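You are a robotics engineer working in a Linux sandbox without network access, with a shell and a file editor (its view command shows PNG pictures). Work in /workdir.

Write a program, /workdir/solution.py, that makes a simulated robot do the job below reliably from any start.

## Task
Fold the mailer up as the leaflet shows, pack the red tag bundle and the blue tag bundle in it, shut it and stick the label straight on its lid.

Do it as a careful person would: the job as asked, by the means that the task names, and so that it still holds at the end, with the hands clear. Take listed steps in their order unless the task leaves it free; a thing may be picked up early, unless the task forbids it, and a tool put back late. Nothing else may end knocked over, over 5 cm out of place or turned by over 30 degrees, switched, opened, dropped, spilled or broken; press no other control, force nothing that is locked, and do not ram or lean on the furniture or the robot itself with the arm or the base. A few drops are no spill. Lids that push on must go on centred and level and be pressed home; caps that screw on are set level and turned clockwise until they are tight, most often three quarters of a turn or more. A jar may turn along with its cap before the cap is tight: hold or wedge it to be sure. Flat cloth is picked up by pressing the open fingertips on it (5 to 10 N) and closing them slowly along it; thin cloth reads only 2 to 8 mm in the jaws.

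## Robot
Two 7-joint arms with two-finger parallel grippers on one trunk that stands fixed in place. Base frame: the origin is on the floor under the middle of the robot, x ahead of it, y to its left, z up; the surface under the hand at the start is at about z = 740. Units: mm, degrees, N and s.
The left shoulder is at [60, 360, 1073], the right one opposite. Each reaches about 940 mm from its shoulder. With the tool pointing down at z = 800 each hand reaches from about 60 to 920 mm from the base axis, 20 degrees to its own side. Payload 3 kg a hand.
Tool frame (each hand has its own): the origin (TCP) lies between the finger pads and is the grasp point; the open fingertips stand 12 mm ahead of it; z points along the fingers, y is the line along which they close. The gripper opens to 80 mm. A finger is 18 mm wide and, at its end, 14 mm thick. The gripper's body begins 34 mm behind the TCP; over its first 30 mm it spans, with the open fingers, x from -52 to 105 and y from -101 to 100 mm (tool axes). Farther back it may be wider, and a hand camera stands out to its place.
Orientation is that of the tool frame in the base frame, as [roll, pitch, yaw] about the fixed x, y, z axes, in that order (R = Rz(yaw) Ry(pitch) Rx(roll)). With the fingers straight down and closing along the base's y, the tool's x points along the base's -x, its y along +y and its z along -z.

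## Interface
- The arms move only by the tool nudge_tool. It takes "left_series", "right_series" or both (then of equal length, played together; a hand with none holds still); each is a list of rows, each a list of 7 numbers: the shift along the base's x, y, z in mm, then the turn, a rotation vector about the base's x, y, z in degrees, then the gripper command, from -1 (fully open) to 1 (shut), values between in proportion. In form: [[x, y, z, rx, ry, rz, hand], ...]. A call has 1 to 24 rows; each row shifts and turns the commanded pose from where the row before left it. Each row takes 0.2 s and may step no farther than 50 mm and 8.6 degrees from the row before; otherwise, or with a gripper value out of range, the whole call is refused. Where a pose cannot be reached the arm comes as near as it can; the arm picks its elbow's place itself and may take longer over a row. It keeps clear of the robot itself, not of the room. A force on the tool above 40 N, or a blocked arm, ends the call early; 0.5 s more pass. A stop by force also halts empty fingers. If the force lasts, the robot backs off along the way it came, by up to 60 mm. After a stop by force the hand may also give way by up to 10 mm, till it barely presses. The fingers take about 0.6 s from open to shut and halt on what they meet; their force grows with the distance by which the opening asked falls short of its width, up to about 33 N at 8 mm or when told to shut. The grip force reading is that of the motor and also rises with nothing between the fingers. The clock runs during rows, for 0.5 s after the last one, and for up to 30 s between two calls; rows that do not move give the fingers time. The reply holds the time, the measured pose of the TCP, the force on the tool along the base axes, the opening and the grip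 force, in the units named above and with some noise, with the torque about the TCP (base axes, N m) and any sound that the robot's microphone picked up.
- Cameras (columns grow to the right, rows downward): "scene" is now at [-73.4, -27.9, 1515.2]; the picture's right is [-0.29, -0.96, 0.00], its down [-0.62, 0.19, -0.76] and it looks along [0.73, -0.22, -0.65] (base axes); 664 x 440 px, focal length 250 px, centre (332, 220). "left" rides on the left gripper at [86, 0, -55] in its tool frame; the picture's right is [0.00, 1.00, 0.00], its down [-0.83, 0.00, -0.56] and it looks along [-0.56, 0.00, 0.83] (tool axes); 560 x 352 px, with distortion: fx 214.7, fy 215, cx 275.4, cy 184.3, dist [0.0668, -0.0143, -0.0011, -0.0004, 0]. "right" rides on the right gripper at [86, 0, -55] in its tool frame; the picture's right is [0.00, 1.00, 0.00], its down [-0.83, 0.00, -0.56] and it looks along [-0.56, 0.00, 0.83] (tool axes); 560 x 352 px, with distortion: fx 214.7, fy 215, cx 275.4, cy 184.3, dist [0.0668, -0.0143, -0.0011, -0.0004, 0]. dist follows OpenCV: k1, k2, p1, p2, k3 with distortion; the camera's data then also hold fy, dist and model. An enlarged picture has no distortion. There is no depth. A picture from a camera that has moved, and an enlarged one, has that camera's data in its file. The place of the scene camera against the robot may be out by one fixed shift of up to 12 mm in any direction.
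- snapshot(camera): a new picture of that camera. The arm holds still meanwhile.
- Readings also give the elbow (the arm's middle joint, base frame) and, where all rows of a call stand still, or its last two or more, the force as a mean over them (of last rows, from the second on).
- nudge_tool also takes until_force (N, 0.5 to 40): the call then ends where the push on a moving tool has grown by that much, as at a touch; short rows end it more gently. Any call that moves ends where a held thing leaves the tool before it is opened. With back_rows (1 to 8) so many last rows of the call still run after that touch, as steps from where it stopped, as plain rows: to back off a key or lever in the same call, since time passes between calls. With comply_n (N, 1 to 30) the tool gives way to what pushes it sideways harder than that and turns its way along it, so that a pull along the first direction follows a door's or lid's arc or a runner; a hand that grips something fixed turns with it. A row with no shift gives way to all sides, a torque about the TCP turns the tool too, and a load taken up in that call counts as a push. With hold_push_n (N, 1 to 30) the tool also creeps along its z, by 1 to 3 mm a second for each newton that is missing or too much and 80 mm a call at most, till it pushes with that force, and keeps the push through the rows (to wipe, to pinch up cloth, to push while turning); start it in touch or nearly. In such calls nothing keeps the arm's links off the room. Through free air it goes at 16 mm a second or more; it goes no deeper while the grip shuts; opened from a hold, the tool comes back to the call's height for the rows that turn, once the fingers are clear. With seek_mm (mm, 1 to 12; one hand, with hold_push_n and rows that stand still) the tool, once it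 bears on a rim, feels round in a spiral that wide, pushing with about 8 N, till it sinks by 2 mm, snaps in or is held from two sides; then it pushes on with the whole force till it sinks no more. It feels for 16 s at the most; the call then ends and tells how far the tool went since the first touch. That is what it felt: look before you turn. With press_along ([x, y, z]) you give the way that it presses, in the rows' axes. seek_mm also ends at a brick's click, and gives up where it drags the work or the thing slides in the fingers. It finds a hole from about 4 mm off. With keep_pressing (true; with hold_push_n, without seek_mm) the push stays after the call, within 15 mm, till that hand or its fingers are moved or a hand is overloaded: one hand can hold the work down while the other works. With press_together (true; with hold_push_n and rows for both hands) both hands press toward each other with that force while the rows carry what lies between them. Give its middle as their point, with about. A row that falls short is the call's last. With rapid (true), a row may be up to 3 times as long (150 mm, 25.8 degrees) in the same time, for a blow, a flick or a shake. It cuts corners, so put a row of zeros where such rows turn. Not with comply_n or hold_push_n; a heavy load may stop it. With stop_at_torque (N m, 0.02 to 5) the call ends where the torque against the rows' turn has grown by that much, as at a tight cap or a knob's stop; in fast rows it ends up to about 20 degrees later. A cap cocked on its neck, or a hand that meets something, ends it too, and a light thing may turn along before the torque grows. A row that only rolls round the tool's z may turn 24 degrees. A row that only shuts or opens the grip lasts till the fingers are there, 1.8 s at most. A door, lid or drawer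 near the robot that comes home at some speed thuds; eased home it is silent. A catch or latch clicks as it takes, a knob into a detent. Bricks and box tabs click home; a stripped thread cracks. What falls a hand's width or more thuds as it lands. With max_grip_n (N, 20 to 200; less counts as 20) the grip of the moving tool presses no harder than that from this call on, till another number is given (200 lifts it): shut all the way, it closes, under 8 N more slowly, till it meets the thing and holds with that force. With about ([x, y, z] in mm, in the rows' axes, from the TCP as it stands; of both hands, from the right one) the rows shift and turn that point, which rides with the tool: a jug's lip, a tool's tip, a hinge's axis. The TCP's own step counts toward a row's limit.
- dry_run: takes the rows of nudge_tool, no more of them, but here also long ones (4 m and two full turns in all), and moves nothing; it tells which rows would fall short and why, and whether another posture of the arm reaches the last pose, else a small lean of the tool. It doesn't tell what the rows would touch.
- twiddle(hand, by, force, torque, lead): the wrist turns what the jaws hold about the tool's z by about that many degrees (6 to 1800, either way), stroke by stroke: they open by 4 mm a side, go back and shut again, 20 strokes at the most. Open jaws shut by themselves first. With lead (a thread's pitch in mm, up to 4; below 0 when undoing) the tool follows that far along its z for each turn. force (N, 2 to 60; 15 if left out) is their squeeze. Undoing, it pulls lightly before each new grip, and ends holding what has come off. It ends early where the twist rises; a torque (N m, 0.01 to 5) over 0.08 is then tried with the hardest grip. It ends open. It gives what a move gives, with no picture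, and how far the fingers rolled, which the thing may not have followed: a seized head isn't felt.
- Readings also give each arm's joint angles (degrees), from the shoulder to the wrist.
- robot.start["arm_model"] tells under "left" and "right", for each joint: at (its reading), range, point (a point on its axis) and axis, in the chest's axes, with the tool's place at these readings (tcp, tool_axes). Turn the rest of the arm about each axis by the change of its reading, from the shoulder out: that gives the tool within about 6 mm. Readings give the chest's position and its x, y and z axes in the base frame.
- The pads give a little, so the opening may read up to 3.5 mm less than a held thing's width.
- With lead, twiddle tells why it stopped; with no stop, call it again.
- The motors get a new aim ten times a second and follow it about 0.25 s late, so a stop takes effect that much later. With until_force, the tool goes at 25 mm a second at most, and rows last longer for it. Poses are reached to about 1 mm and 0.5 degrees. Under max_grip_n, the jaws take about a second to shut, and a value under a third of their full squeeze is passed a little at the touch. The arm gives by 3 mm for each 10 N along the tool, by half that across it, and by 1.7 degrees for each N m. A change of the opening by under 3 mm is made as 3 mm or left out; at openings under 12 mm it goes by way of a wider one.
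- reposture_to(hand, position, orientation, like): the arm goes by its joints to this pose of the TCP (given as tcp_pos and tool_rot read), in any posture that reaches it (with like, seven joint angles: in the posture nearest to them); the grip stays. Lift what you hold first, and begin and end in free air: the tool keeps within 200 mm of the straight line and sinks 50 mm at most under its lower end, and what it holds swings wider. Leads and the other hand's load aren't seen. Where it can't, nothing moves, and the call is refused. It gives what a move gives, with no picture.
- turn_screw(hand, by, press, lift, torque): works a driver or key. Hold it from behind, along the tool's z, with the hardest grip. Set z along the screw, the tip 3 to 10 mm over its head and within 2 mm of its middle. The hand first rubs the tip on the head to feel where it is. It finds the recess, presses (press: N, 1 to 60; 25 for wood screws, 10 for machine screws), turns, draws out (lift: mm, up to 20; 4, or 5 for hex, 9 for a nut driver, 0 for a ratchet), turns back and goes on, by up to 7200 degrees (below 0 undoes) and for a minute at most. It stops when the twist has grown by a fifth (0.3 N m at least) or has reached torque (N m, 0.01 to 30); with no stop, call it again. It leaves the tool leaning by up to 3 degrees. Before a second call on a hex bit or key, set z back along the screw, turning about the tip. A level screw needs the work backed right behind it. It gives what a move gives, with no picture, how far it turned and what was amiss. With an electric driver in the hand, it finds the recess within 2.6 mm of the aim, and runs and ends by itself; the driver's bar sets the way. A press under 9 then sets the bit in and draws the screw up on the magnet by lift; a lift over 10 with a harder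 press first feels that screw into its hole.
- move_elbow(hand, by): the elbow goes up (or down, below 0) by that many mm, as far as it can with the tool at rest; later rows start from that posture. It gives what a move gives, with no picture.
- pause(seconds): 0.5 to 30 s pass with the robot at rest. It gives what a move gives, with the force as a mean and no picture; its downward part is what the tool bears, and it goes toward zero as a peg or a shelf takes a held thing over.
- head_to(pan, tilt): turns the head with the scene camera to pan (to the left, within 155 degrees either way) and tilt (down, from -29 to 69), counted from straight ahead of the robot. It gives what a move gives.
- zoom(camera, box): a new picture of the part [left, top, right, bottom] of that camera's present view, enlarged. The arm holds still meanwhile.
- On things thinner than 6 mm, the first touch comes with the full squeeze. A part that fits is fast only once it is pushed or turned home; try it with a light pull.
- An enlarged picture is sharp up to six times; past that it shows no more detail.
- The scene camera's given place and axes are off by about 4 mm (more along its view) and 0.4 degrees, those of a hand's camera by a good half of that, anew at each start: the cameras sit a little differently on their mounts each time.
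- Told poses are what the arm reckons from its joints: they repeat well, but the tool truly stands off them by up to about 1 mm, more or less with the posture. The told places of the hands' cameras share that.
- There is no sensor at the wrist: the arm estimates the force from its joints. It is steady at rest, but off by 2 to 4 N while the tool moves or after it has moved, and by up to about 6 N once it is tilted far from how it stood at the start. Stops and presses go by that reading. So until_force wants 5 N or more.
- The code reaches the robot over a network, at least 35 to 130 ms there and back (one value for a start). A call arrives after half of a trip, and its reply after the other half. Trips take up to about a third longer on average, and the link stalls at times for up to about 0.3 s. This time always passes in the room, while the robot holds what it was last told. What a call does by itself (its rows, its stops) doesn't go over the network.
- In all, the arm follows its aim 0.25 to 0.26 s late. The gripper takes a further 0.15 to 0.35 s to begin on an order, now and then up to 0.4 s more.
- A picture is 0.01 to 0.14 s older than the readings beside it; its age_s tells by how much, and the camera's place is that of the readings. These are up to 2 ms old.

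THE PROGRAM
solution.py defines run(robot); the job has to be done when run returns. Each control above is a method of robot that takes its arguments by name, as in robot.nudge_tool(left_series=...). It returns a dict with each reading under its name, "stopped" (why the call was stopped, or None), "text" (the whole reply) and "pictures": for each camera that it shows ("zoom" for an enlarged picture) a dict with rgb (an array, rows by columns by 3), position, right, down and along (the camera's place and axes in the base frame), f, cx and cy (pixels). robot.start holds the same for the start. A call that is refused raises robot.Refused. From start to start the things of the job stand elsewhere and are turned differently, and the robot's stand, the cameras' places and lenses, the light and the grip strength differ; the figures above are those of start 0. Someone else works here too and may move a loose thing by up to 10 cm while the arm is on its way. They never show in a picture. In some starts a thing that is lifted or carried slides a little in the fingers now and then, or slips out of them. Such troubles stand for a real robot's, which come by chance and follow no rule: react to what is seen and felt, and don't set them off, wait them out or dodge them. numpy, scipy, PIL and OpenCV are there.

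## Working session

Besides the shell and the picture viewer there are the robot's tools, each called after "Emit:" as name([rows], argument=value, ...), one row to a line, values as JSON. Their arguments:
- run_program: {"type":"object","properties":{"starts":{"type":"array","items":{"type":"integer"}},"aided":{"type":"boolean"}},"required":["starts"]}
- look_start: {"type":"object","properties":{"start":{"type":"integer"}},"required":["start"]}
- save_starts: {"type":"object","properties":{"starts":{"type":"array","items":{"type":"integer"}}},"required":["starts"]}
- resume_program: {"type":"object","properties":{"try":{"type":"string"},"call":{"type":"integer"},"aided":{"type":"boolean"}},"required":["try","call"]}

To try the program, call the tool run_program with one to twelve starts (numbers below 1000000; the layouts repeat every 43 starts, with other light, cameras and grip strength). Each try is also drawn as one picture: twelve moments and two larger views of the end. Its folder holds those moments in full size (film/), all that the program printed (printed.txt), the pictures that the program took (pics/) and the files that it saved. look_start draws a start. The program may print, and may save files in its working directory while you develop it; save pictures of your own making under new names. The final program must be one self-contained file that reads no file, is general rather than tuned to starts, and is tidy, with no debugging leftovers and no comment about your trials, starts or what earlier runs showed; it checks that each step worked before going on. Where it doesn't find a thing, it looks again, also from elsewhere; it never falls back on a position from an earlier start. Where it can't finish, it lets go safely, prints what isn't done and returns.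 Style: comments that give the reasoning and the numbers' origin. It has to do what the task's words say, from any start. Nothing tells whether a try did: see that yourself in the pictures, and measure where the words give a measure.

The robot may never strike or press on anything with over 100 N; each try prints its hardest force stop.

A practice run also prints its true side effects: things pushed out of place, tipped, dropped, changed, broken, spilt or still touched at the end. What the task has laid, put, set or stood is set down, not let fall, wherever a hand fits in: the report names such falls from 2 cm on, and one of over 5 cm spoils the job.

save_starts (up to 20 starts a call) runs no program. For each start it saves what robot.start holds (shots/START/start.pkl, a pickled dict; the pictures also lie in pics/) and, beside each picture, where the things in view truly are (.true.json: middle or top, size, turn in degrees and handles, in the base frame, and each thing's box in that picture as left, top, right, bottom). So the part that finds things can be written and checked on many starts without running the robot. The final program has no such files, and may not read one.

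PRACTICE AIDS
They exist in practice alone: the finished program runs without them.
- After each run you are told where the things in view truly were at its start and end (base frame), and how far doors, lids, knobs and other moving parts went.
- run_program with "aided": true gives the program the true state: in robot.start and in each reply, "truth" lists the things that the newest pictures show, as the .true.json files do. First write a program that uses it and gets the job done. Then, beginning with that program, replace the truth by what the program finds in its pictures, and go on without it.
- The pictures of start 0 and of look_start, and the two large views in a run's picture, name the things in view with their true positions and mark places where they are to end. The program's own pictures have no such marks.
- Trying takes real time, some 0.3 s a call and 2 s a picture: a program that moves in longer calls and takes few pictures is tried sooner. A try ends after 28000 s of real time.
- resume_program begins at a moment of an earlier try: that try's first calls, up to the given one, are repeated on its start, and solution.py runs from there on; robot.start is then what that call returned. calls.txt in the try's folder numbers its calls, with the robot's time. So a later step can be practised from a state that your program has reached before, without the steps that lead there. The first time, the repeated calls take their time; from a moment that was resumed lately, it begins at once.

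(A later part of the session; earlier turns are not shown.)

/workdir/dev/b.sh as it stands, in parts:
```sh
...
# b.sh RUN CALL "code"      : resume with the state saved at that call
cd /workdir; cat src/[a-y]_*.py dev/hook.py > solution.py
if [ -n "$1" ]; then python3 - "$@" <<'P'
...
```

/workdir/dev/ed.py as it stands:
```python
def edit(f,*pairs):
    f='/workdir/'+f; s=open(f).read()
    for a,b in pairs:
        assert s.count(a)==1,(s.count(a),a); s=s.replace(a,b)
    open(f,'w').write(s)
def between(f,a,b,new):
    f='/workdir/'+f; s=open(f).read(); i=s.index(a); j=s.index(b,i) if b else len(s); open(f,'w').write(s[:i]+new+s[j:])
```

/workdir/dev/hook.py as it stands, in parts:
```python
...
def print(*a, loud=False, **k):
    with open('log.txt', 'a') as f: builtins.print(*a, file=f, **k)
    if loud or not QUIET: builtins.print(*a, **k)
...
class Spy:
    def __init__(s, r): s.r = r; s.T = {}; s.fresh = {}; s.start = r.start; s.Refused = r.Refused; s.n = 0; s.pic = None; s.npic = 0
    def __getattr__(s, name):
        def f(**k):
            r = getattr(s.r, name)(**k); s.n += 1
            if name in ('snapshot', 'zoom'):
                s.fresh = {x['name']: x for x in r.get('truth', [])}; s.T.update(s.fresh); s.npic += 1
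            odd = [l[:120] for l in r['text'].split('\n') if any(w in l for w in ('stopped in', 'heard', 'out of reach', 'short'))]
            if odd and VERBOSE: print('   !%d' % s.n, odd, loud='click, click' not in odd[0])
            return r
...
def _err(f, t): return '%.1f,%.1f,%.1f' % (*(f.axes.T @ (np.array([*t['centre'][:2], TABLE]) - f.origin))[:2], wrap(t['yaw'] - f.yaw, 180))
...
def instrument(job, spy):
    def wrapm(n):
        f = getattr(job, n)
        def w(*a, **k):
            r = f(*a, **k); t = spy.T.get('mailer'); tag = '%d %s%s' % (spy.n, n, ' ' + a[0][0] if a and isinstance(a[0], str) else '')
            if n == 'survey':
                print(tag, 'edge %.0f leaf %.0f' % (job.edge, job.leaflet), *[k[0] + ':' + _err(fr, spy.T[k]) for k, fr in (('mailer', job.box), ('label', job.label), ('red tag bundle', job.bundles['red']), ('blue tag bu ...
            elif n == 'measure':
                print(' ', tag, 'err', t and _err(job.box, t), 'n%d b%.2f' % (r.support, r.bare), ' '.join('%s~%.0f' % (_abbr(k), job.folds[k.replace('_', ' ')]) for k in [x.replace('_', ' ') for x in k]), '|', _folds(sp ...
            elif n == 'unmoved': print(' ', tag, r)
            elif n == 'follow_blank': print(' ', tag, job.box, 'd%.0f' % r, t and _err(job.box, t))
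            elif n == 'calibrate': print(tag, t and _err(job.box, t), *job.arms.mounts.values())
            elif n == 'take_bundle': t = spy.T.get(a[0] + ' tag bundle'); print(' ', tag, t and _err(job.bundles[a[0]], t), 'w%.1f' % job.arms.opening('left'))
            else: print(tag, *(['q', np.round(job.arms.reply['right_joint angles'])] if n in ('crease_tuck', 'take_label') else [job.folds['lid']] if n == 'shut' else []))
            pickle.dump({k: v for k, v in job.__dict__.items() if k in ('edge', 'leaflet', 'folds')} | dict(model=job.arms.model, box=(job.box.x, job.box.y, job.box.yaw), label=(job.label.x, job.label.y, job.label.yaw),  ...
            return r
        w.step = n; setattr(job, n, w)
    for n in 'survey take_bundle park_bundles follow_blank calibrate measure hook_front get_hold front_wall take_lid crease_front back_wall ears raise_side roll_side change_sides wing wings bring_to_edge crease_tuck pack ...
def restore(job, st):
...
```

Emit:
run_program(starts=[6,1,9,33], aided=true)

```text
start 6: the program ran to its end; ended at 781 s after 393 calls; force stops 3, the hardest at 40 N; side effects: none; picture: runs/137_start6/film.png
truly, at the start (base frame, mm): mailer middle [514.0, -87.0, 741.0], turned 114.0 degrees; red tag bundle middle [412.0, 217.0, 748.0], turned 177.0 degrees; mailer inside top [510.0, -89.0, 743.0], turned 114.0 degrees; blue tag bundle middle [592.0, 102.0, 748.0], turned 129.0 degrees; label middle [405.0, -515.0, 815.0], turned -73.0 degrees; label feeder middle [444.0, -503.0, 777.0], turned -73.0 degrees; mailer left inner wall middle [588.0, -251.0, 741.0], turned to 0.0 degrees (shut 90.0, open 0.0); mailer left wall top middle [575.0, -223.0, 741.0], turned to 0.0 degrees (shut 90.0, open 0.0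); mailer left back ear middle [485.0, -219.0, 741.0], turned to 0.0 degrees (shut 90.0, open 0.0); mailer left outer wall middle [562.0, -194.0, 741.0], turned to -0.0 degrees (shut 90.0, open 0.0); mailer right front ear middle [544.0, 45.0, 741.0], turned to -0.0 degrees (shut 90.0, open 0.0); mailer left lid wing middle [405.0, -243.0, 741.0], turned to 0.0 degrees (shut 90.0, open 0.0); mailer right inner wall middle [440.0, 77.0, 741.0], turned to 0.0 degrees (shut 90.0, open 0.0); mailer right wall top middle [453.0, 49.0, 741.0], turned to 0.0 degrees (shut 90.0, open 0.0); mailer right outer wall middle [466.0, 20.0, 741.0], turned to -0.0 degrees (shut 90.0, open 0.0); mailer left front ear middle [633.0, -153.0, 741.0], turned to -0.0 degrees (shut 90.0, open 0.0)
truly, at the end (base frame, mm): mailer middle [539.0, -51.0, 741.0], turned -112.0 degrees; red tag bundle middle [532.0, -80.0, 751.0], turned 157.0 degrees; mailer inside top [542.0, -52.0, 743.0], turned -112.0 degrees; blue tag bundle middle [555.0, -25.0, 751.0], turned 158.0 degrees; label middle [536.0, -74.0, 799.0], turned -112.0 degrees; hole punch middle [480.0, 570.0, 770.0], turned -90.0 degrees; hole punch middle [525.0, 570.0, 770.0], turned -90.0 degrees; stripper plate middle [490.0, 475.0, 756.0], turned 0.0 degrees; stop pin middle [570.0, 570.0, 788.0], turned -90.0 degrees; head plate middle [490.0, 397.0, 758.0], turned 0.0 degrees; label feeder middle [444.0, -503.0, 777.0], turned -73.0 degrees; plate rest middle [490.0, 436.0, 746.0], turned -90.0 degrees; punch block middle [525.0, 570.0, 762.0], turned -90.0 degrees; stop pin middle [615.0, 570.0, 788.0], turned -90.0 degrees; mailer right wall top middle [506.0, -130.0, 799.0], turned to 89.6 degrees (shut 90.0, open 0.0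); mailer right outer wall middle [505.0, -133.0, 770.0], turned to 89.5 degrees (shut 90.0, open 0.0)
truly, parts that move: mailer left inner wall turns from 90 (shut) to 0 (open) degrees: 0 at the start, 0 to 111 on the way, 89.5 at the end; mailer left wall top turns from 90 (shut) to 0 (open) degrees: 0 at the start, 0 to 99.5 on the way, 89.8 at the end; mailer left back ear turns from 90 (shut) to 0 (open) degrees: 0 at the start, -1.2 to 130.6 on the way, 89.5 at the end; mailer left outer wall turns from 90 (shut) to 0 (open) degrees: -0 at the start, -0 to 90.4 on the way, 89.5 at the end; mailer right front ear turns from 90 (shut) to 0 (open) degrees: -0 at the start, -68.6 to 146.2 on the way, 89.5 at the end; mailer left lid wing turns from 90 (shut) to 0 (open) degrees: 0 at the start, -2 to 161.8 on the way, 89.9 at the end; mailer right inner wall turns from 90 (shut) to 0 (open) degrees: 0 at the start, 0 to 99.4 on the way, 89.7 at the end; mailer right wall top turns from 90 (shut) to 0 (open) degrees: 0 at the start, 0 to 98.6 on the way, 89.6 at the end
   !232 ['stopped in row 5 (left hand): the held thing left the tool; the commanded pose is now the measured one']
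   !234 ['stopped in row 7 (left hand): the held thing left the tool; the commanded pose is now the measured one']
   !238 ['stopped in row 10 (left hand): the force on the tool passed its limit at 40 N (the readings are from after the stop); th']
   !311 ['stopped in row 12 (left hand): the held thing left the tool; the commanded pose is now the measured one']
   !354 ['stopped in row 2 (left hand): the force on the tool passed its limit at 40 N (the readings are from after the stop); the']
END lid 91.5 label 22.4,6.1,0.7 [797.0, 800.0]

start 1: the program ran to its end; ended at 710 s after 327 calls; force stops 0; side effects: none; picture: runs/137_start1/film.png
truly, at the start (base frame, mm): mailer middle [617.0, -200.0, 741.0], turned -105.0 degrees; red tag bundle middle [562.0, 92.0, 748.0], turned 98.0 degrees; mailer inside top [621.0, -201.0, 743.0], turned -105.0 degrees; blue tag bundle middle [708.0, 180.0, 748.0], turned -44.0 degrees; label middle [648.0, -492.0, 815.0], turned -115.0 degrees; mailer right front ear middle [511.0, -284.0, 741.0], turned to -0.0 degrees (shut 90.0, open 0.0); mailer right wall top middle [579.0, -344.0, 741.0], turned to 0.0 degrees (shut 90.0, open 0.0); mailer right outer wall middle [587.0, -313.0, 741.0], turned to -0.0 degrees (shut 90.0, open 0.0); mailer right inner wall middle [571.0, -374.0, 741.0], turned to 0.0 degrees (shut 90.0, open 0.0); mailer right back ear middle [667.0, -326.0, 741.0], turned to 0.0 degrees (shut 90.0, open 0.0); mailer front wall middle [538.0, -179.0, 741.0], turned to 0.0 degrees (shut 90.0, open 0.0); mailer back wall middle [697.0, -221.0, 741.0], turned to -0.0 degrees (shut 90.0, open 0.0); label feeder middle [685.0, -510.0, 777.0], turned -115.0 degrees; mailer right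 lid wing middle [750.0, -337.0, 741.0], turned to 0.0 degrees (shut 90.0, open 0.0); mailer left front ear middle [567.0, -74.0, 741.0], turned to -0.0 degrees (shut 90.0, open 0.0); mailer lid middle [775.0, -242.0, 741.0], turned to -0.0 degrees (shut 90.0, open 0.0)
truly, at the end (base frame, mm): mailer middle [605.0, -60.0, 741.0], turned -111.0 degrees; red tag bundle middle [600.0, -89.0, 751.0], turned 159.0 degrees; mailer inside top [609.0, -61.0, 743.0], turned -111.0 degrees; blue tag bundle middle [622.0, -32.0, 751.0], turned -21.0 degrees; label middle [600.0, -81.0, 798.0], turned -111.0 degrees; hole punch middle [586.0, 521.0, 770.0], turned -90.0 degrees; hole punch middle [630.0, 520.0, 770.0], turned -90.0 degrees; stripper plate middle [640.0, 425.0, 756.0], turned 0.0 degrees; hole punch middle [675.0, 520.0, 770.0], turned -90.0 degrees; punch block middle [675.0, 520.0, 762.0], turned -90.0 degrees; plate rest middle [640.0, 386.0, 746.0], turned -90.0 degrees; mailer right wall top middle [575.0, -139.0, 799.0], turned to 89.5 degrees (shut 90.0, open 0.0); head plate middle [640.0, 347.0, 758.0], turned 0.0 degrees; stop pin middle [720.0, 520.0, 788.0], turned -90.0 degrees; mailer right outer wall middle [573.0, -143.0, 770.0], turned to 89.5 degrees (shut 90.0, open 0.0); label feeder middle [685.0, -510.0, 777.0], turned -115.0 degrees
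truly, parts that move: mailer right front ear turns from 90 (shut) to 0 (open) degrees: -0 at the start, -60.2 to 139.1 on the way, 89.5 at the end; mailer right wall top turns from 90 (shut) to 0 (open) degrees: 0 at the start, -0.1 to 90.7 on the way, 89.5 at the end; mailer right outer wall turns from 90 (shut) to 0 (open) degrees: -0 at the start, -0 to 90.4 on the way, 89.5 at the end; mailer right inner wall turns from 90 (shut) to 0 (open) degrees: 0 at the start, 0 to 102.7 on the way, 89.8 at the end; mailer right back ear turns from 90 (shut) to 0 (open) degrees: 0 at the start, -7.8 to 129.2 on the way, 89.5 at the end; mailer front wall turns from 90 (shut) to 0 (open) degrees: 0 at the start, 0 to 157.8 on the way, 89.4 at the end; mailer back wall turns from 90 (shut) to 0 (open) degrees: -0 at the start, -0 to 91.3 on the way, 91 at the end; mailer right lid wing turns from 90 (shut) to 0 (open) degrees: 0 at the start, -1.3 to 155.3 on the way, 88.9 at the end
   !186 ['stopped in row 5 (left hand): the held thing left the tool; the commanded pose is now the measured one']
   !188 ['stopped in row 5 (left hand): the held thing left the tool; the commanded pose is now the measured one']
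   !189 ['stopped in row 12 (left hand): the held thing left the tool; the commanded pose is now the measured one']
   !190 ['stopped in row 12 (left hand): the held thing left the tool; the commanded pose is now the measured one']
   !193 ['stopped in row 10 (left hand): the held thing left the tool; the commanded pose is now the measured one']
   !194 ['stopped in row 11 (left hand): the held thing left the tool; the commanded pose is now the measured one']
   !284 ['stopped in row 13 (right hand): the held thing left the tool; the commanded pose is now the measured one']
   !285 ['stopped in row 3 (right hand): the held thing left the tool; the commanded pose is now the measured one']
   !286 ['stopped in row 5 (right hand): the held thing left the tool; the commanded pose is now the measured one']
END lid 91.5 label 21.8,1.8,-0.3 [796.0, 800.0]

start 9: the program ran to its end; ended at 768 s after 353 calls; force stops 0; side effects: none; picture: runs/137_start9/film.png
truly, at the start (base frame, mm): mailer middle [561.0, -145.0, 741.0], turned -88.0 degrees; red tag bundle middle [630.0, 182.0, 748.0], turned -117.0 degrees; mailer inside top [565.0, -145.0, 743.0], turned -88.0 degrees; blue tag bundle middle [755.0, 134.0, 748.0], turned -159.0 degrees; label middle [728.0, -439.0, 815.0], turned -119.0 degrees; mailer right back ear middle [646.0, -251.0, 741.0], turned to 0.0 degrees (shut 90.0, open 0.0); mailer right wall top middle [566.0, -294.0, 741.0], turned to 0.0 degrees (shut 90.0, open 0.0); mailer right inner wall middle [567.0, -326.0, 741.0], turned to 0.0 degrees (shut 90.0, open 0.0); mailer right outer wall middle [565.0, -262.0, 741.0], turned to -0.0 degrees (shut 90.0, open 0.0); mailer right lid wing middle [728.0, -238.0,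 741.0], turned to 0.0 degrees (shut 90.0, open 0.0); mailer right front ear middle [483.0, -257.0, 741.0], turned to -0.0 degrees (shut 90.0, open 0.0); mailer back wall middle [644.0, -143.0, 741.0], turned to -0.0 degrees (shut 90.0, open 0.0); label feeder middle [764.0, -458.0, 777.0], turned -119.0 degrees; mailer lid middle [724.0, -140.0, 741.0], turned to -0.0 degrees (shut 90.0, open 0.0); mailer left inner wall middle [555.0, 35.0, 741.0], turned to 0.0 degrees (shut 90.0, open 0.0); mailer front wall middle [479.0, -148.0, 741.0], turned to 0.0 degrees (shut 90.0, open 0.0)
truly, at the end (base frame, mm): mailer middle [610.0, -60.0, 741.0], turned -112.0 degrees; red tag bundle middle [602.0, -90.0, 751.0], turned -23.0 degrees; mailer inside top [613.0, -62.0, 743.0], turned -112.0 degrees; blue tag bundle middle [625.0, -33.0, 751.0], turned 158.0 degrees; label middle [602.0, -77.0, 798.0], turned -112.0 degrees; hole punch middle [585.0, 570.0, 770.0], turned -90.0 degrees; hole punch middle [630.0, 570.0, 770.0], turned -90.0 degrees; stripper plate middle [640.0, 475.0, 756.0], turned 0.0 degrees; head plate middle [640.0, 397.0, 758.0], turned 0.0 degrees; plate rest middle [640.0, 436.0, 746.0], turned -90.0 degrees; hole punch middle [675.0, 570.0, 770.0], turned -90.0 degrees; mailer right wall top middle [578.0, -139.0, 798.0], turned to 90.5 degrees (shut 90.0, open 0.0); punch block middle [675.0, 570.0, 762.0], turned -90.0 degrees; stop pin middle [720.0, 570.0, 788.0], turned -90.0 degrees; mailer right outer wall middle [577.0, -142.0, 770.0], turned to 89.5 degrees (shut 90.0, open 0.0); mailer right lid wing middle [582.0, -132.0, 775.0], turned to 88.9 degrees (shut 90.0, open 0.0)
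truly, parts that move: mailer right back ear turns from 90 (shut) to 0 (open) degrees: 0 at the start, -8 to 132.1 on the way, 89.5 at the end; mailer right wall top turns from 90 (shut) to 0 (open) degrees: 0 at the start, -0.1 to 98.3 on the way, 90.5 at the end; mailer right inner wall turns from 90 (shut) to 0 (open) degrees: 0 at the start, 0 to 99.7 on the way, 88.8 at the end; mailer right outer wall turns from 90 (shut) to 0 (open) degrees: -0 at the start, -0.7 to 90.4 on the way, 89.5 at the end; mailer right lid wing turns from 90 (shut) to 0 (open) degrees: 0 at the start, -1.3 to 160.7 on the way, 88.9 at the end; mailer right front ear turns from 90 (shut) to 0 (open) degrees: -0 at the start, -72.5 to 148.5 on the way, 89.5 at the end; mailer back wall turns from 90 (shut) to 0 (open) degrees: -0 at the start, -0 to 91.3 on the way, 91 at the end; mailer lid turns from 90 (shut) to 0 (open) degrees: -0 at the start, -47.6 to 91.5 on the way, 91.5 at the end
   !144 ['stopped in row 5 (right hand): the held thing left the tool; the commanded pose is now the measured one']
   !146 ['stopped in row 5 (right hand): the held thing left the tool; the commanded pose is now the measured one']
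   !260 ['stopped in row 20 (left hand): the held thing left the tool; the commanded pose is now the measured one']
END lid 91.5 label 18.8,-1.2,-0.4 [796.0, 800.0]

start 33: the program ran to its end; ended at 200 s after 131 calls; force stops 0; side effects: order box flap is still touched; picture: runs/137_start33/film.png
truly, at the start (base frame, mm): mailer middle [642.0, 30.0, 741.0], turned 157.0 degrees; red tag bundle middle [541.0, 202.0, 748.0], turned -155.0 degrees; mailer inside top [641.0, 26.0, 743.0], turned 157.0 degrees; blue tag bundle middle [670.0, 255.0, 748.0], turned 73.0 degrees; label middle [650.0, -345.0, 815.0], turned -120.0 degrees; label feeder middle [685.0, -365.0, 777.0], turned -120.0 degrees; head plate middle [590.0, 497.0, 758.0], turned 0.0 degrees; mailer tuck flap middle [547.0, -191.0, 741.0], turned to -0.0 degrees (shut 90.0, open 0.0); mailer left lid wing middle [667.0, -160.0, 741.0], turned to 0.0 degrees (shut 90.0, open 0.0); mailer lid middle [578.0, -120.0, 741.0], turned to -0.0 degrees (shut 90.0, open 0.0); plate rest middle [590.0, 536.0, 746.0], turned -90.0 degrees; mailer right front ear middle [575.0, 147.0, 741.0], turned to -0.0 degrees (shut 90.0, open 0.0); stripper plate middle [590.0, 575.0, 756.0], turned 0.0 degrees; mailer left back ear middle [710.0, -88.0, 741.0], turned to 0.0 degrees (shut 90.0, open 0.0); mailer back wall middle [610.0, -46.0, 741.0], turned to -0.0 degrees (shut 90.0, open 0.0); mailer right lid wing middle [488.0, -82.0, 741.0], turned to 0.0 degrees (shut 90.0, open 0.0)
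truly, at the end (base frame, mm): mailer middle [528.0, -1.0, 744.0], turned -22.0 degrees; red tag bundle middle [445.0, 490.0, 748.0], turned 90.0 degrees; mailer inside top [530.0, 3.0, 746.0], turned -22.0 degrees; blue tag bundle middle [444.0, 381.0, 748.0], turned 90.0 degrees; label middle [650.0, -345.0, 815.0], turned -120.0 degrees; mailer tuck flap middle [612.0, 205.0, 821.0], turned to 7.5 degrees (shut 90.0, open 0.0); mailer front wall middle [503.0, -63.0, 773.0], turned to 60.4 degrees (shut 90.0, open 0.0); mailer right front ear middle [604.0, -103.0, 772.0], turned to 0.1 degrees (shut 90.0, open 0.0); mailer right outer wall middle [637.0, -45.0, 745.0], turned to 0.3 degrees (shut 90.0, open 0.0); mailer lid middle [586.0, 142.0, 786.0], turned to 2.4 degrees (shut 90.0, open 0.0); mailer left lid wing middle [495.0, 179.0, 786.0], turned to 0.1 degrees (shut 90.0, open 0.0); mailer right wall top middle [666.0, -57.0, 745.0], turned to 0.1 degrees (shut 90.0, open 0.0); mailer right inner wall middle [695.0, -68.0, 745.0], turned to -0.0 degrees (shut 90.0, open 0.0); mailer back wall middle [558.0, 74.0, 753.0], turned to 25.7 degrees (shut 90.0, open 0.0); mailer left front ear middle [403.0, -21.0, 772.0], turned to 0.1 degrees (shut 90.0, open 0.0); mailer right back ear middle [658.0, 32.0, 752.0], turned to 0.2 degrees (shut 90.0, open 0.0)
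truly, parts that move: mailer tuck flap turns from 90 (shut) to 0 (open) degrees: -0 at the start, -0 to 9 on the way, 7.5 at the end; mailer left lid wing turns from 90 (shut) to 0 (open) degrees: 0 at the start, 0 to 0.1 on the way, 0.1 at the end; mailer lid turns from 90 (shut) to 0 (open) degrees: -0 at the start, -0.7 to 2.4 on the way, 2.4 at the end; mailer right front ear turns from 90 (shut) to 0 (open) degrees: -0 at the start, -0 to 0.1 on the way, 0.1 at the end; mailer left back ear turns from 90 (shut) to 0 (open) degrees: 0 at the start, -0.1 to 0 on the way, -0.1 at the end; mailer back wall turns from 90 (shut) to 0 (open) degrees: -0 at the start, -0 to 55.6 on the way, 25.7 at the end; mailer right lid wing turns from 90 (shut) to 0 (open) degrees: 0 at the start, 0 to 0.1 on the way, 0.1 at the end; mailer left outer wall turns from 90 (shut) to 0 (open) degrees: -0 at the start, -0 to 0.3 on the way, 0.1 at the end
   !16 ['stopped in row 24 (left hand): the held thing left the tool; the commanded pose is now the measured one']
   !119 ['stopped in row 13 (right hand): the arm was blocked; the commanded pose is now the measured one']
   !126 ['stopped in row 2 (right hand): the arm was blocked (forearm on something outside); the commanded pose is now the measure']
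   !127 ['stopped in row 3 (right hand): the arm was blocked (forearm on something outside); the commanded pose is now the measure']
   !128 ['stopped in row 4 (right hand): the arm was blocked (forearm on something outside); the commanded pose is now the measure']
TROUBLE 128 the right hand stopped: stopped in row 4 (right hand): the arm was blocked (forearm on something outside); the commanded pose is now the measured one [('crease_front', 1111)]
left [-50.8 233.3  89. ] [-0.7  2.3  1.1] 2.6 [ 10.  31. -12. 122.  72.  70. -70.]
right [ 47.8 -64.2  47.9] [ 0.5 -0.2 -0.3] 30.4 [-31.  53.  54. 123. -69.  31. -87.]
```

```bash
cd /workdir; cut -c1-200 runs/137_start33/log.txt | tail -22; echo; tail -48 runs/137_start6/log.txt | cut -c1-130
```

```text
  75 follow_blank (520.3, 78.8) turned -132.0 d1 0.8,0.3,-0.0
  82 follow_blank (477.0, 37.6) turned -84.0 d7 1.6,-0.1,0.0
  85 follow_blank (477.4, 37.6) turned -84.2 d1 1.6,-0.6,0.2
  92 follow_blank (470.4, 102.1) turned -95.7 d2 1.1,-0.2,0.7
92 bring_to_edge
103 calibrate 0.6,-1.4,0.5 [ 0.   1.  -5.9 -0.1  0.2  0. ] [-2.6 -0.2  1.9  0.1 -0.1 -0. ] [0. 0. 0. 0. 0. 0.]
  108 unmoved l True
116 hook_front
116 get_hold
   !119 ['stopped in row 13 (right hand): the arm was blocked; the commanded pose is now the measured one']
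120 front_wall
  123 measure l err -1.9,0.3,0.4 n203 b0.01 B~22 | BW=23 FW=80
125 take_lid
   !126 ['stopped in row 2 (right hand): the arm was blocked (forearm on something outside); the commanded pose is now the measure']
   !127 ['stopped in row 3 (right hand): the arm was blocked (forearm on something outside); the commanded pose is now the measure']
   !128 ['stopped in row 4 (right hand): the arm was blocked (forearm on something outside); the commanded pose is now the measure']
TROUBLE 128 the right hand stopped: stopped in row 4 (right hand): the arm was blocked (forearm on something outside); the commanded pose is now the measured one [('crease_front', 1111)]
left [-50.8 233.3  89. ] [-0.7  2.3  1.1] 2.6 [ 10.  31. -12. 122.  72.  70. -70.]
right [ 47.8 -64.2  47.9] [ 0.5 -0.2 -0.3] 30.4 [-31.  53.  54. 123. -69.  31. -87.]
BW=26 FW=60 TF=8
BW=26 FW=60 TF=8
BW=26 FW=60 TF=8

226 raise_side l
   !232 ['stopped in row 5 (left hand): the held thing left the tool; the commanded pose is now the measured one']
   !234 ['stopped in row 7 (left hand): the held thing left the tool; the commanded pose is now the measured one']
   !238 ['stopped in row 10 (left hand): the force on the tool passed its limit at 40 N (the readings are from after the stop); th
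   !245 ['heard: click, click', 'stopped in row 9 (left hand): the force on the tool passed its limit at 40 N (the readings are fr
247 roll_side l
  250 measure l err -1.4,-0.9,0.9 n159 b0.00  | LBE=90 LFE=90 LIW=89 LOW=90 LWT=90 L=4 RBE=90 RWT=90
256 wing l
  260 unmoved l True
261 take_tuck l
  263 measure r err -0.0,-2.0,-0.1 n141 b0.00  | LBE=90 LLW=90 LWT=90 RBE=90 RFE=90 RIW=89 ROW=90 RWT=90
269 wing r
270 wings
  274 measure r err 1.0,-0.9,-0.1 n219 b0.00 RW~89 LW~91 L~3 | BW=90 FW=90 LIW=89 LLW=90 LWT=90 L=3 RIW=89 RLW=88 ROW=90 RWT=90
275 put_back
275 set_wings
  278 unmoved r True
279 anchor
288 crease_tuck q [ -4. -21.   2. 147.   1.  54.  -2.]
  294 take_bundle r 1.2,-0.8,0.3 w38.7
  296 measure l err -1.1,-1.4,0.7 n137 b0.00  | FW=90 LFE=90 LIW=90 LWT=90 L=-13 RBE=90 RFE=90 RIW=89 RLW=88 ROW=90 RWT=90
301 pack r
  303 measure l err -0.5,-1.2,0.3 n223 b0.00  | BW=91 FW=90 LIW=90 LLW=90 LOW=90 LWT=90 L=-13 RIW=89 RLW=88 RWT=90 TF=60
  310 take_bundle b 1.1,-0.2,0.1 w38.7
   !311 ['stopped in row 12 (left hand): the held thing left the tool; the commanded pose is now the measured one']
313 pack b
  315 measure l err -0.3,-0.9,0.4 n253 b0.00  | BW=91 FW=90 LIW=90 LLW=90 LWT=90 L=-13 RIW=89 RLW=88 ROW=90 RWT=90 TF=60
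  325 take_bundle b 2.3,-0.3,0.3 w38.7
  327 measure l err -0.3,-0.8,0.1 n137 b0.00  | FW=90 LBE=90 LFE=90 LIW=90 LLW=90 LOW=90 LWT=90 L=-13 RFE=90 RIW=89 RWT=90
332 pack b
  334 measure l err 0.2,-0.8,-0.1 n220 b0.00  | BW=91 FW=90 LIW=90 LLW=90 LWT=90 L=-13 RIW=89 RLW=88 ROW=90 RWT=90 TF=60
334 fill
  338 measure r err 1.3,-0.4,0.0 n233 b0.00 RW~88 LW~91 L~-15 | BW=91 FW=90 LIW=90 LLW=90 LOW=90 LWT=90 L=-13 RIW=89 RLW=88 RWT=90
341 carry_box
  343 measure r err 0.7,-0.4,0.6 n240 b0.00 RW~88 LW~90 L~-15 | BW=91 FW=90 LIW=90 LLW=90 LWT=90 L=-13 RIW=90 RLW=88 ROW=90 RWT=90
344 put_back
344 set_wings
  347 unmoved r True
348 anchor
   !354 ['stopped in row 2 (left hand): the force on the tool passed its limit at 40 N (the readings are from after the stop); the
361 shut 90
372 take_label q [-17. -14.  -9. 163. 149.  14.  87.]
  375 measure l err -0.4,-1.7,-0.3 n198 b0.00  | BW=91 FW=89 LWT=90 L=91 RBE=90 RFE=90 RIW=90 RLW=89 ROW=90 RWT=90 TF=88
376 bring_label
381 stick_label
  391 measure r err -0.1,-1.9,0.7 n194 b0.00  | BW=91 FW=89 LWT=90 L=92 RBE=90 RFE=90 RIW=90 RLW=89 ROW=90 RWT=90 TF=88
392 smooth_label
END lid 91.5 label 22.4,6.1,0.7 [797.0, 800.0]
```

View /workdir/runs/137_start33/film.png

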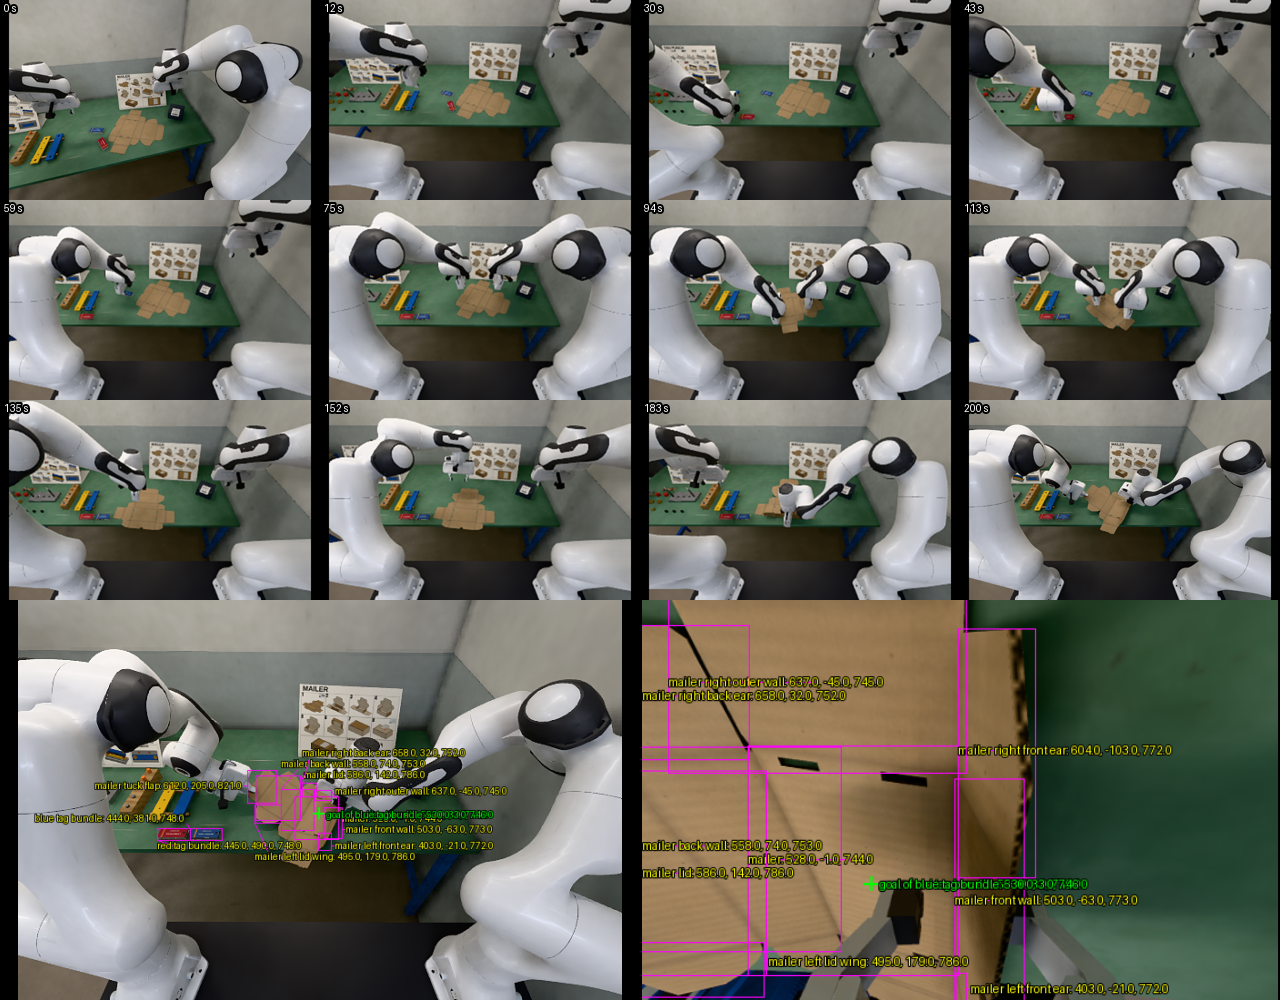

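```bash
cd /workdir; python3 - <<'P'
import sys; sys.path.insert(0,'dev')
from ed import *
edit('dev/hook.py',("s.pic = None; s.npic = 0","s.pic = None; s.npic = 0; s.elb = (0, 0)"),
("            if name in ('snapshot', 'zoom'):","            if 'right_elbow' in r: s.elb = min(s.elb, (round(r['right_elbow'][1]), s.n))\n            if name in ('snapshot', 'zoom'):"),
("else [job.folds['lid']] if n == 'shut' else []))","else [job.folds['lid']] if n == 'shut' else []), *(['elbow', spy.elb] if spy.elb[0] < -430 else [])); spy.elb = (0, 0)"),
("            elif n == 'unmoved'","            elif n == 'find_label': print(' ', tag, _err(job.label, spy.T['label']))\n            elif n == 'unmoved'"),
(" take_label bring_label"," find_label take_label bring_label"))
P
grep -n "wall\|elbow" dev/chk.py | head -20; sed -n 104,130p runs/137_start33/calls.txt; python3 - <<'P'
import pickle
L=pickle.load(open('/workdir/dev/lay3.pkl','rb')); print(type(L), L[33] if isinstance(L,(dict,list)) else '')
P
```

```text
21:        L['wall']=min(999,*[(c[:,1]-c[:,3]).min()-(lay['yp']-1067) for c in [spheres('right',s.q['right'],s.w['right'])]],L.get('w2',999)); L['w2']=L['wall']
27:        for k,lim in(('feeder',15),('leaf',20),('plate',5),('wall',20),('low',10),('bundle',10)):
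64:    for n in 'survey park_bundles bring_to_edge calibrate hook_front front_wall take_lid crease_front back_wall ears raise_side roll_side change_sides wing crease_tuck pack shut take_label stick_label smooth_label'.split(): wrapm(n)
104 152.0 s reposture_to
105 154.7 s reposture_to
106 156.4 s nudge_tool
107 156.5 s snapshot
108 156.5 s snapshot
109 158.0 s nudge_tool
110 159.3 s nudge_tool
111 163.9 s nudge_tool
112 166.1 s nudge_tool
113 169.6 s pause
114 171.3 s nudge_tool
115 173.1 s nudge_tool
116 175.7 s reposture_to
117 178.9 s nudge_tool
118 183.4 s nudge_tool
119 187.6 s nudge_tool
120 188.5 s nudge_tool
121 190.6 s reposture_to
122 191.9 s nudge_tool
123 192.0 s snapshot
124 193.9 s nudge_tool
125 196.3 s nudge_tool
126 197.2 s nudge_tool
127 198.3 s nudge_tool
128 199.7 s nudge_tool
129 199.7 s snapshot
130 199.9 s snapshot
<class 'dict'> {'edge': 385, 'leaf': (np.float64(854.5909090909091), np.float64(-106.5), np.float64(-5.194428907734806)), 'foot': np.float64(834.0), 'yp': 497}
```

```bash
cd /workdir; ls; ls src dev; wc -l src/*.py; ls runs | tail -8
```

```text
__pycache__
dev
pics
runs
shots
solution.py
src
start0
t.png
t0.png
t1.png
t2.png
tab.py
dev:
a1.py
a2.py
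b.sh
card.py
chain.py
chk.py
col.py
dbg.py
e1.py
e2.py
e3.py
e4.py
e5.py
e6.py
e7.py
e8.py
e9.py
ed.py
fake.py
geo.py
hook.py
k1.py
k2.py
k3.py
k4.py
k5.py
k6.py
k7.py
kin.py
lab.py
lab2.py
lab3.py
lay.py
lay2.py
lay3.pkl
lay3.py
lib.py
load.py
mk.sh
mont.py
r.py
s1.py
s2.py
s3.py
s4.py
s5.py
sim.py
src_127
st2.py
sumchk.py
top.py
util.py
v1.py
v2.py
v3.py
v4.py

src:
a_geometry.py
b_card.py
c_vision.py
d_robot.py
e_job.py
f_finish.py
   76 src/a_geometry.py
  100 src/b_card.py
  264 src/c_vision.py
  222 src/d_robot.py
  688 src/e_job.py
  237 src/f_finish.py
 1587 total
133_start6
134_start6
135_start6
136_start6
137_start1
137_start33
137_start6
137_start9
```

```bash
cd /workdir; cat src/a_geometry.py src/b_card.py
```

```text
import contextlib
import math

import cv2
import numpy as np
from scipy import ndimage, optimize
from scipy.spatial.transform import Rotation

TABLE = 740.0       # height of the table top in the base frame
TOP_THICKNESS = 30.0
X, Y, Z = np.eye(3)


class Trouble(Exception):
    """A step did not work; the message says what was seen or felt."""


# ------------------------------------------------------------------ geometry

def cos(deg):
    return np.cos(np.radians(deg))


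def sin(deg):
    return np.sin(np.radians(deg))


def wrap(deg, period=360):
    return (deg + period / 2) % period - period / 2


def heading(deg):
    return np.array([cos(deg), sin(deg), 0.0])


def turn(axis, deg):
    return Rotation.from_rotvec(np.asarray(axis) * np.radians(deg) / np.linalg.norm(axis)).as_matrix()


def steps(start, end, most):
    """Even steps of at most `most`, without the start and with the end."""
    return np.linspace(start, end, max(1, math.ceil(abs(end - start) / most - 1e-6)) + 1)[1:]


class Frame:
    """A place on the table. Calling it turns its own coordinates (z above the table) into base ones."""

    def __init__(self, x, y, yaw):
        self.x, self.y, self.yaw = float(x), float(y), float(yaw)
        self.origin = np.array([x, y, TABLE])
        self.axes = np.array([heading(yaw), heading(yaw + 90), Z]).T

    def __call__(self, x, y, z=0.0):
        return self.origin + self.way(x, y, z)

    def way(self, x, y, z=0.0):
        return self.axes @ np.array([x, y, z], float)

    def to_base(self, points):
        return self.origin + points @ self.axes.T

    def to_own(self, points):
        return (points - self.origin) @ self.axes

    def toward(self, other, share):
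        x, y, _ = self.origin + (other.origin - self.origin) * share
        return Frame(x, y, self.yaw + wrap(other.yaw - self.yaw) * share)

    def gap(self, other, radius=100):
        """How far a point that far from the middle moves, at most, between the two places."""
        return np.linalg.norm(other.origin - self.origin) + radius * abs(np.radians(wrap(other.yaw - self.yaw)))

    def __str__(self):
        return f'({self.x:.1f}, {self.y:.1f}) turned {wrap(self.yaw):.1f}'


# ------------------------------------------------------------------ the mailer's shape
# Own axes: origin in the middle of the floor panel, x to the right, y toward the lid.
# All sizes are measured on top views of the flat blank.

HALF_CARD = 1.25    # half the card's thickness; creases lie this high above the table
DEPTH = 54.0        # from the middle to the front and back creases
WIDTH = 88.3        # from the middle to the side creases
WALL = 57.0         # height of the walls
LID = 104.6         # from the lid's crease to the tuck flap's
RIM = WALL + HALF_CARD


def oblong(x0, x1, y0, y1):
    return [(x0, y0), (x1, y0), (x1, y1), (x0, y1)]


def list_panels():
    """name: (parent, a point on the crease, the axis it folds up about, outline in the flat blank)."""
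    ear = [(85, 57.5), (131.5, 57.5), (135.5, 61), (135.5, 94), (111, 108), (85, 109.5)]
    wing = [(77, 114), (88, 115.5), (100, 124), (111, 138), (125.5, 158), (125.5, 192.5), (77, 210)]
    tuck = [(-72.5, 215.6), (72.5, 215.6), (72.5, 252), (58, 267), (-58, 267), (-72.5, 252)]
    panels = {'floor': (None, (0, 0), X, oblong(-WIDTH, WIDTH, -DEPTH, DEPTH)),
              'front': ('floor', (0, -DEPTH), -X, oblong(-85, 85, -111, -DEPTH)),
              'back': ('floor', (0, DEPTH), X, oblong(-85, 85, DEPTH, 111)),
              'lid': ('back', (0, 111), X, oblong(-77.5, 77.5, 111, 215.6)),
              'tuck': ('lid', (0, 215.6), X, tuck)}
    for side, s in (('right', 1), ('left', -1)):
        for name, parent, x, outline in (
                ('front ear', 'front', 85, [(x, -y) for x, y in ear]),
                ('back ear', 'back', 85, ear),
                ('wing', 'lid', 77, wing),
                ('outer', 'floor', WIDTH, oblong(WIDTH, 145.3, -55.7, 55.7)),
                ('top', side + ' outer', 145.3, oblong(145.3, 152, -52, 52)),
                ('inner', side + ' top', 152, [(152, -52), (209, -49), (209, 49), (152, 52)])):
            panels[f'{side} {name}'] = (parent, (s * x, 0), -s * Y, [(s * u, v) for u, v in outline])
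    return panels


PANELS = list_panels()


def panel_poses(folds):
    """One 4 x 4 matrix for each panel, from the flat blank to the mailer folded by these angles."""
    poses = {None: np.eye(4)}
    for name, (parent, point, axis, _) in PANELS.items():
        poses[name] = poses[parent]
        if folds.get(name):
            crease, fold = np.array([*point, HALF_CARD]), np.eye(4)
            fold[:3, :3] = turn(axis, folds[name])
            fold[:3, 3] = crease - fold[:3, :3] @ crease
            poses[name] = poses[parent] @ fold
    return np.array([poses[name] for name in PANELS])


class Shape:
    """Flat faces and points along their borders, each riding on one part (a panel) of a thing."""

    def __init__(self, outlines, heights, poses):
        self.poses, self.faces = poses, []
        border, inside = [], []
        for part, outline in enumerate(np.array(o, float) for o in outlines):
            for z in heights:
                self.faces.append((part, np.c_[outline, np.full(len(outline), z)]))
                for a, b in zip(outline, np.roll(outline, -1, 0)):
                    count = max(1, int(np.linalg.norm(b - a) / 5))
                    along = (b - a) / np.linalg.norm(b - a)
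                    border += [(part, *(a + (b - a) * (k + .5) / count), z, *along, 0) for k in range(count)]
            low, high = outline.min(0) + 5, outline.max(0) - 5
            inside += [(part, x, y, max(heights))
                       for x in np.linspace(low[0], high[0], int((high - low)[0] / 20) + 2)
                       for y in np.linspace(low[1], high[1], int((high - low)[1] / 20) + 2)
                       if cv2.pointPolygonTest(outline.astype(np.float32), (x, y), True) > 3]
        self.border, self.inside = np.array(border), np.array(inside)

    def place(self, rows, frame, folds):
        """Base coordinates of rows of (part, x, y, z)."""
        poses = self.poses(folds)[rows[:, 0].astype(int)]
        return frame.to_base(np.einsum('nij,nj->ni', poses[:, :3, :3], rows[:, 1:4]) + poses[:, :3, 3])

    def polygons(self, frame, folds):
        poses = self.poses(folds)
        return [frame.to_base(face @ poses[part, :3, :3].T + poses[part, :3, 3]) for part, face in self.faces]


MAILER = Shape([panel[3] for panel in PANELS.values()], (0, 2 * HALF_CARD), panel_poses)


def level_pose(folds):
    """Pose of a level face at the height folds['z']."""
    pose = np.eye(4)
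    pose[2, 3] = folds['z']
    return pose[None]


BUNDLE = Shape([oblong(-46, 46, -19.5, 19.5)], (0,), level_pose)    # the top tag
LABEL = Shape([oblong(-30, 30, -42.5, 42.5)], (0,), level_pose)     # its text reads upright from -y
BUNDLE_HEIGHT = 17.0
FEEDER_HEIGHT = 75.0
```

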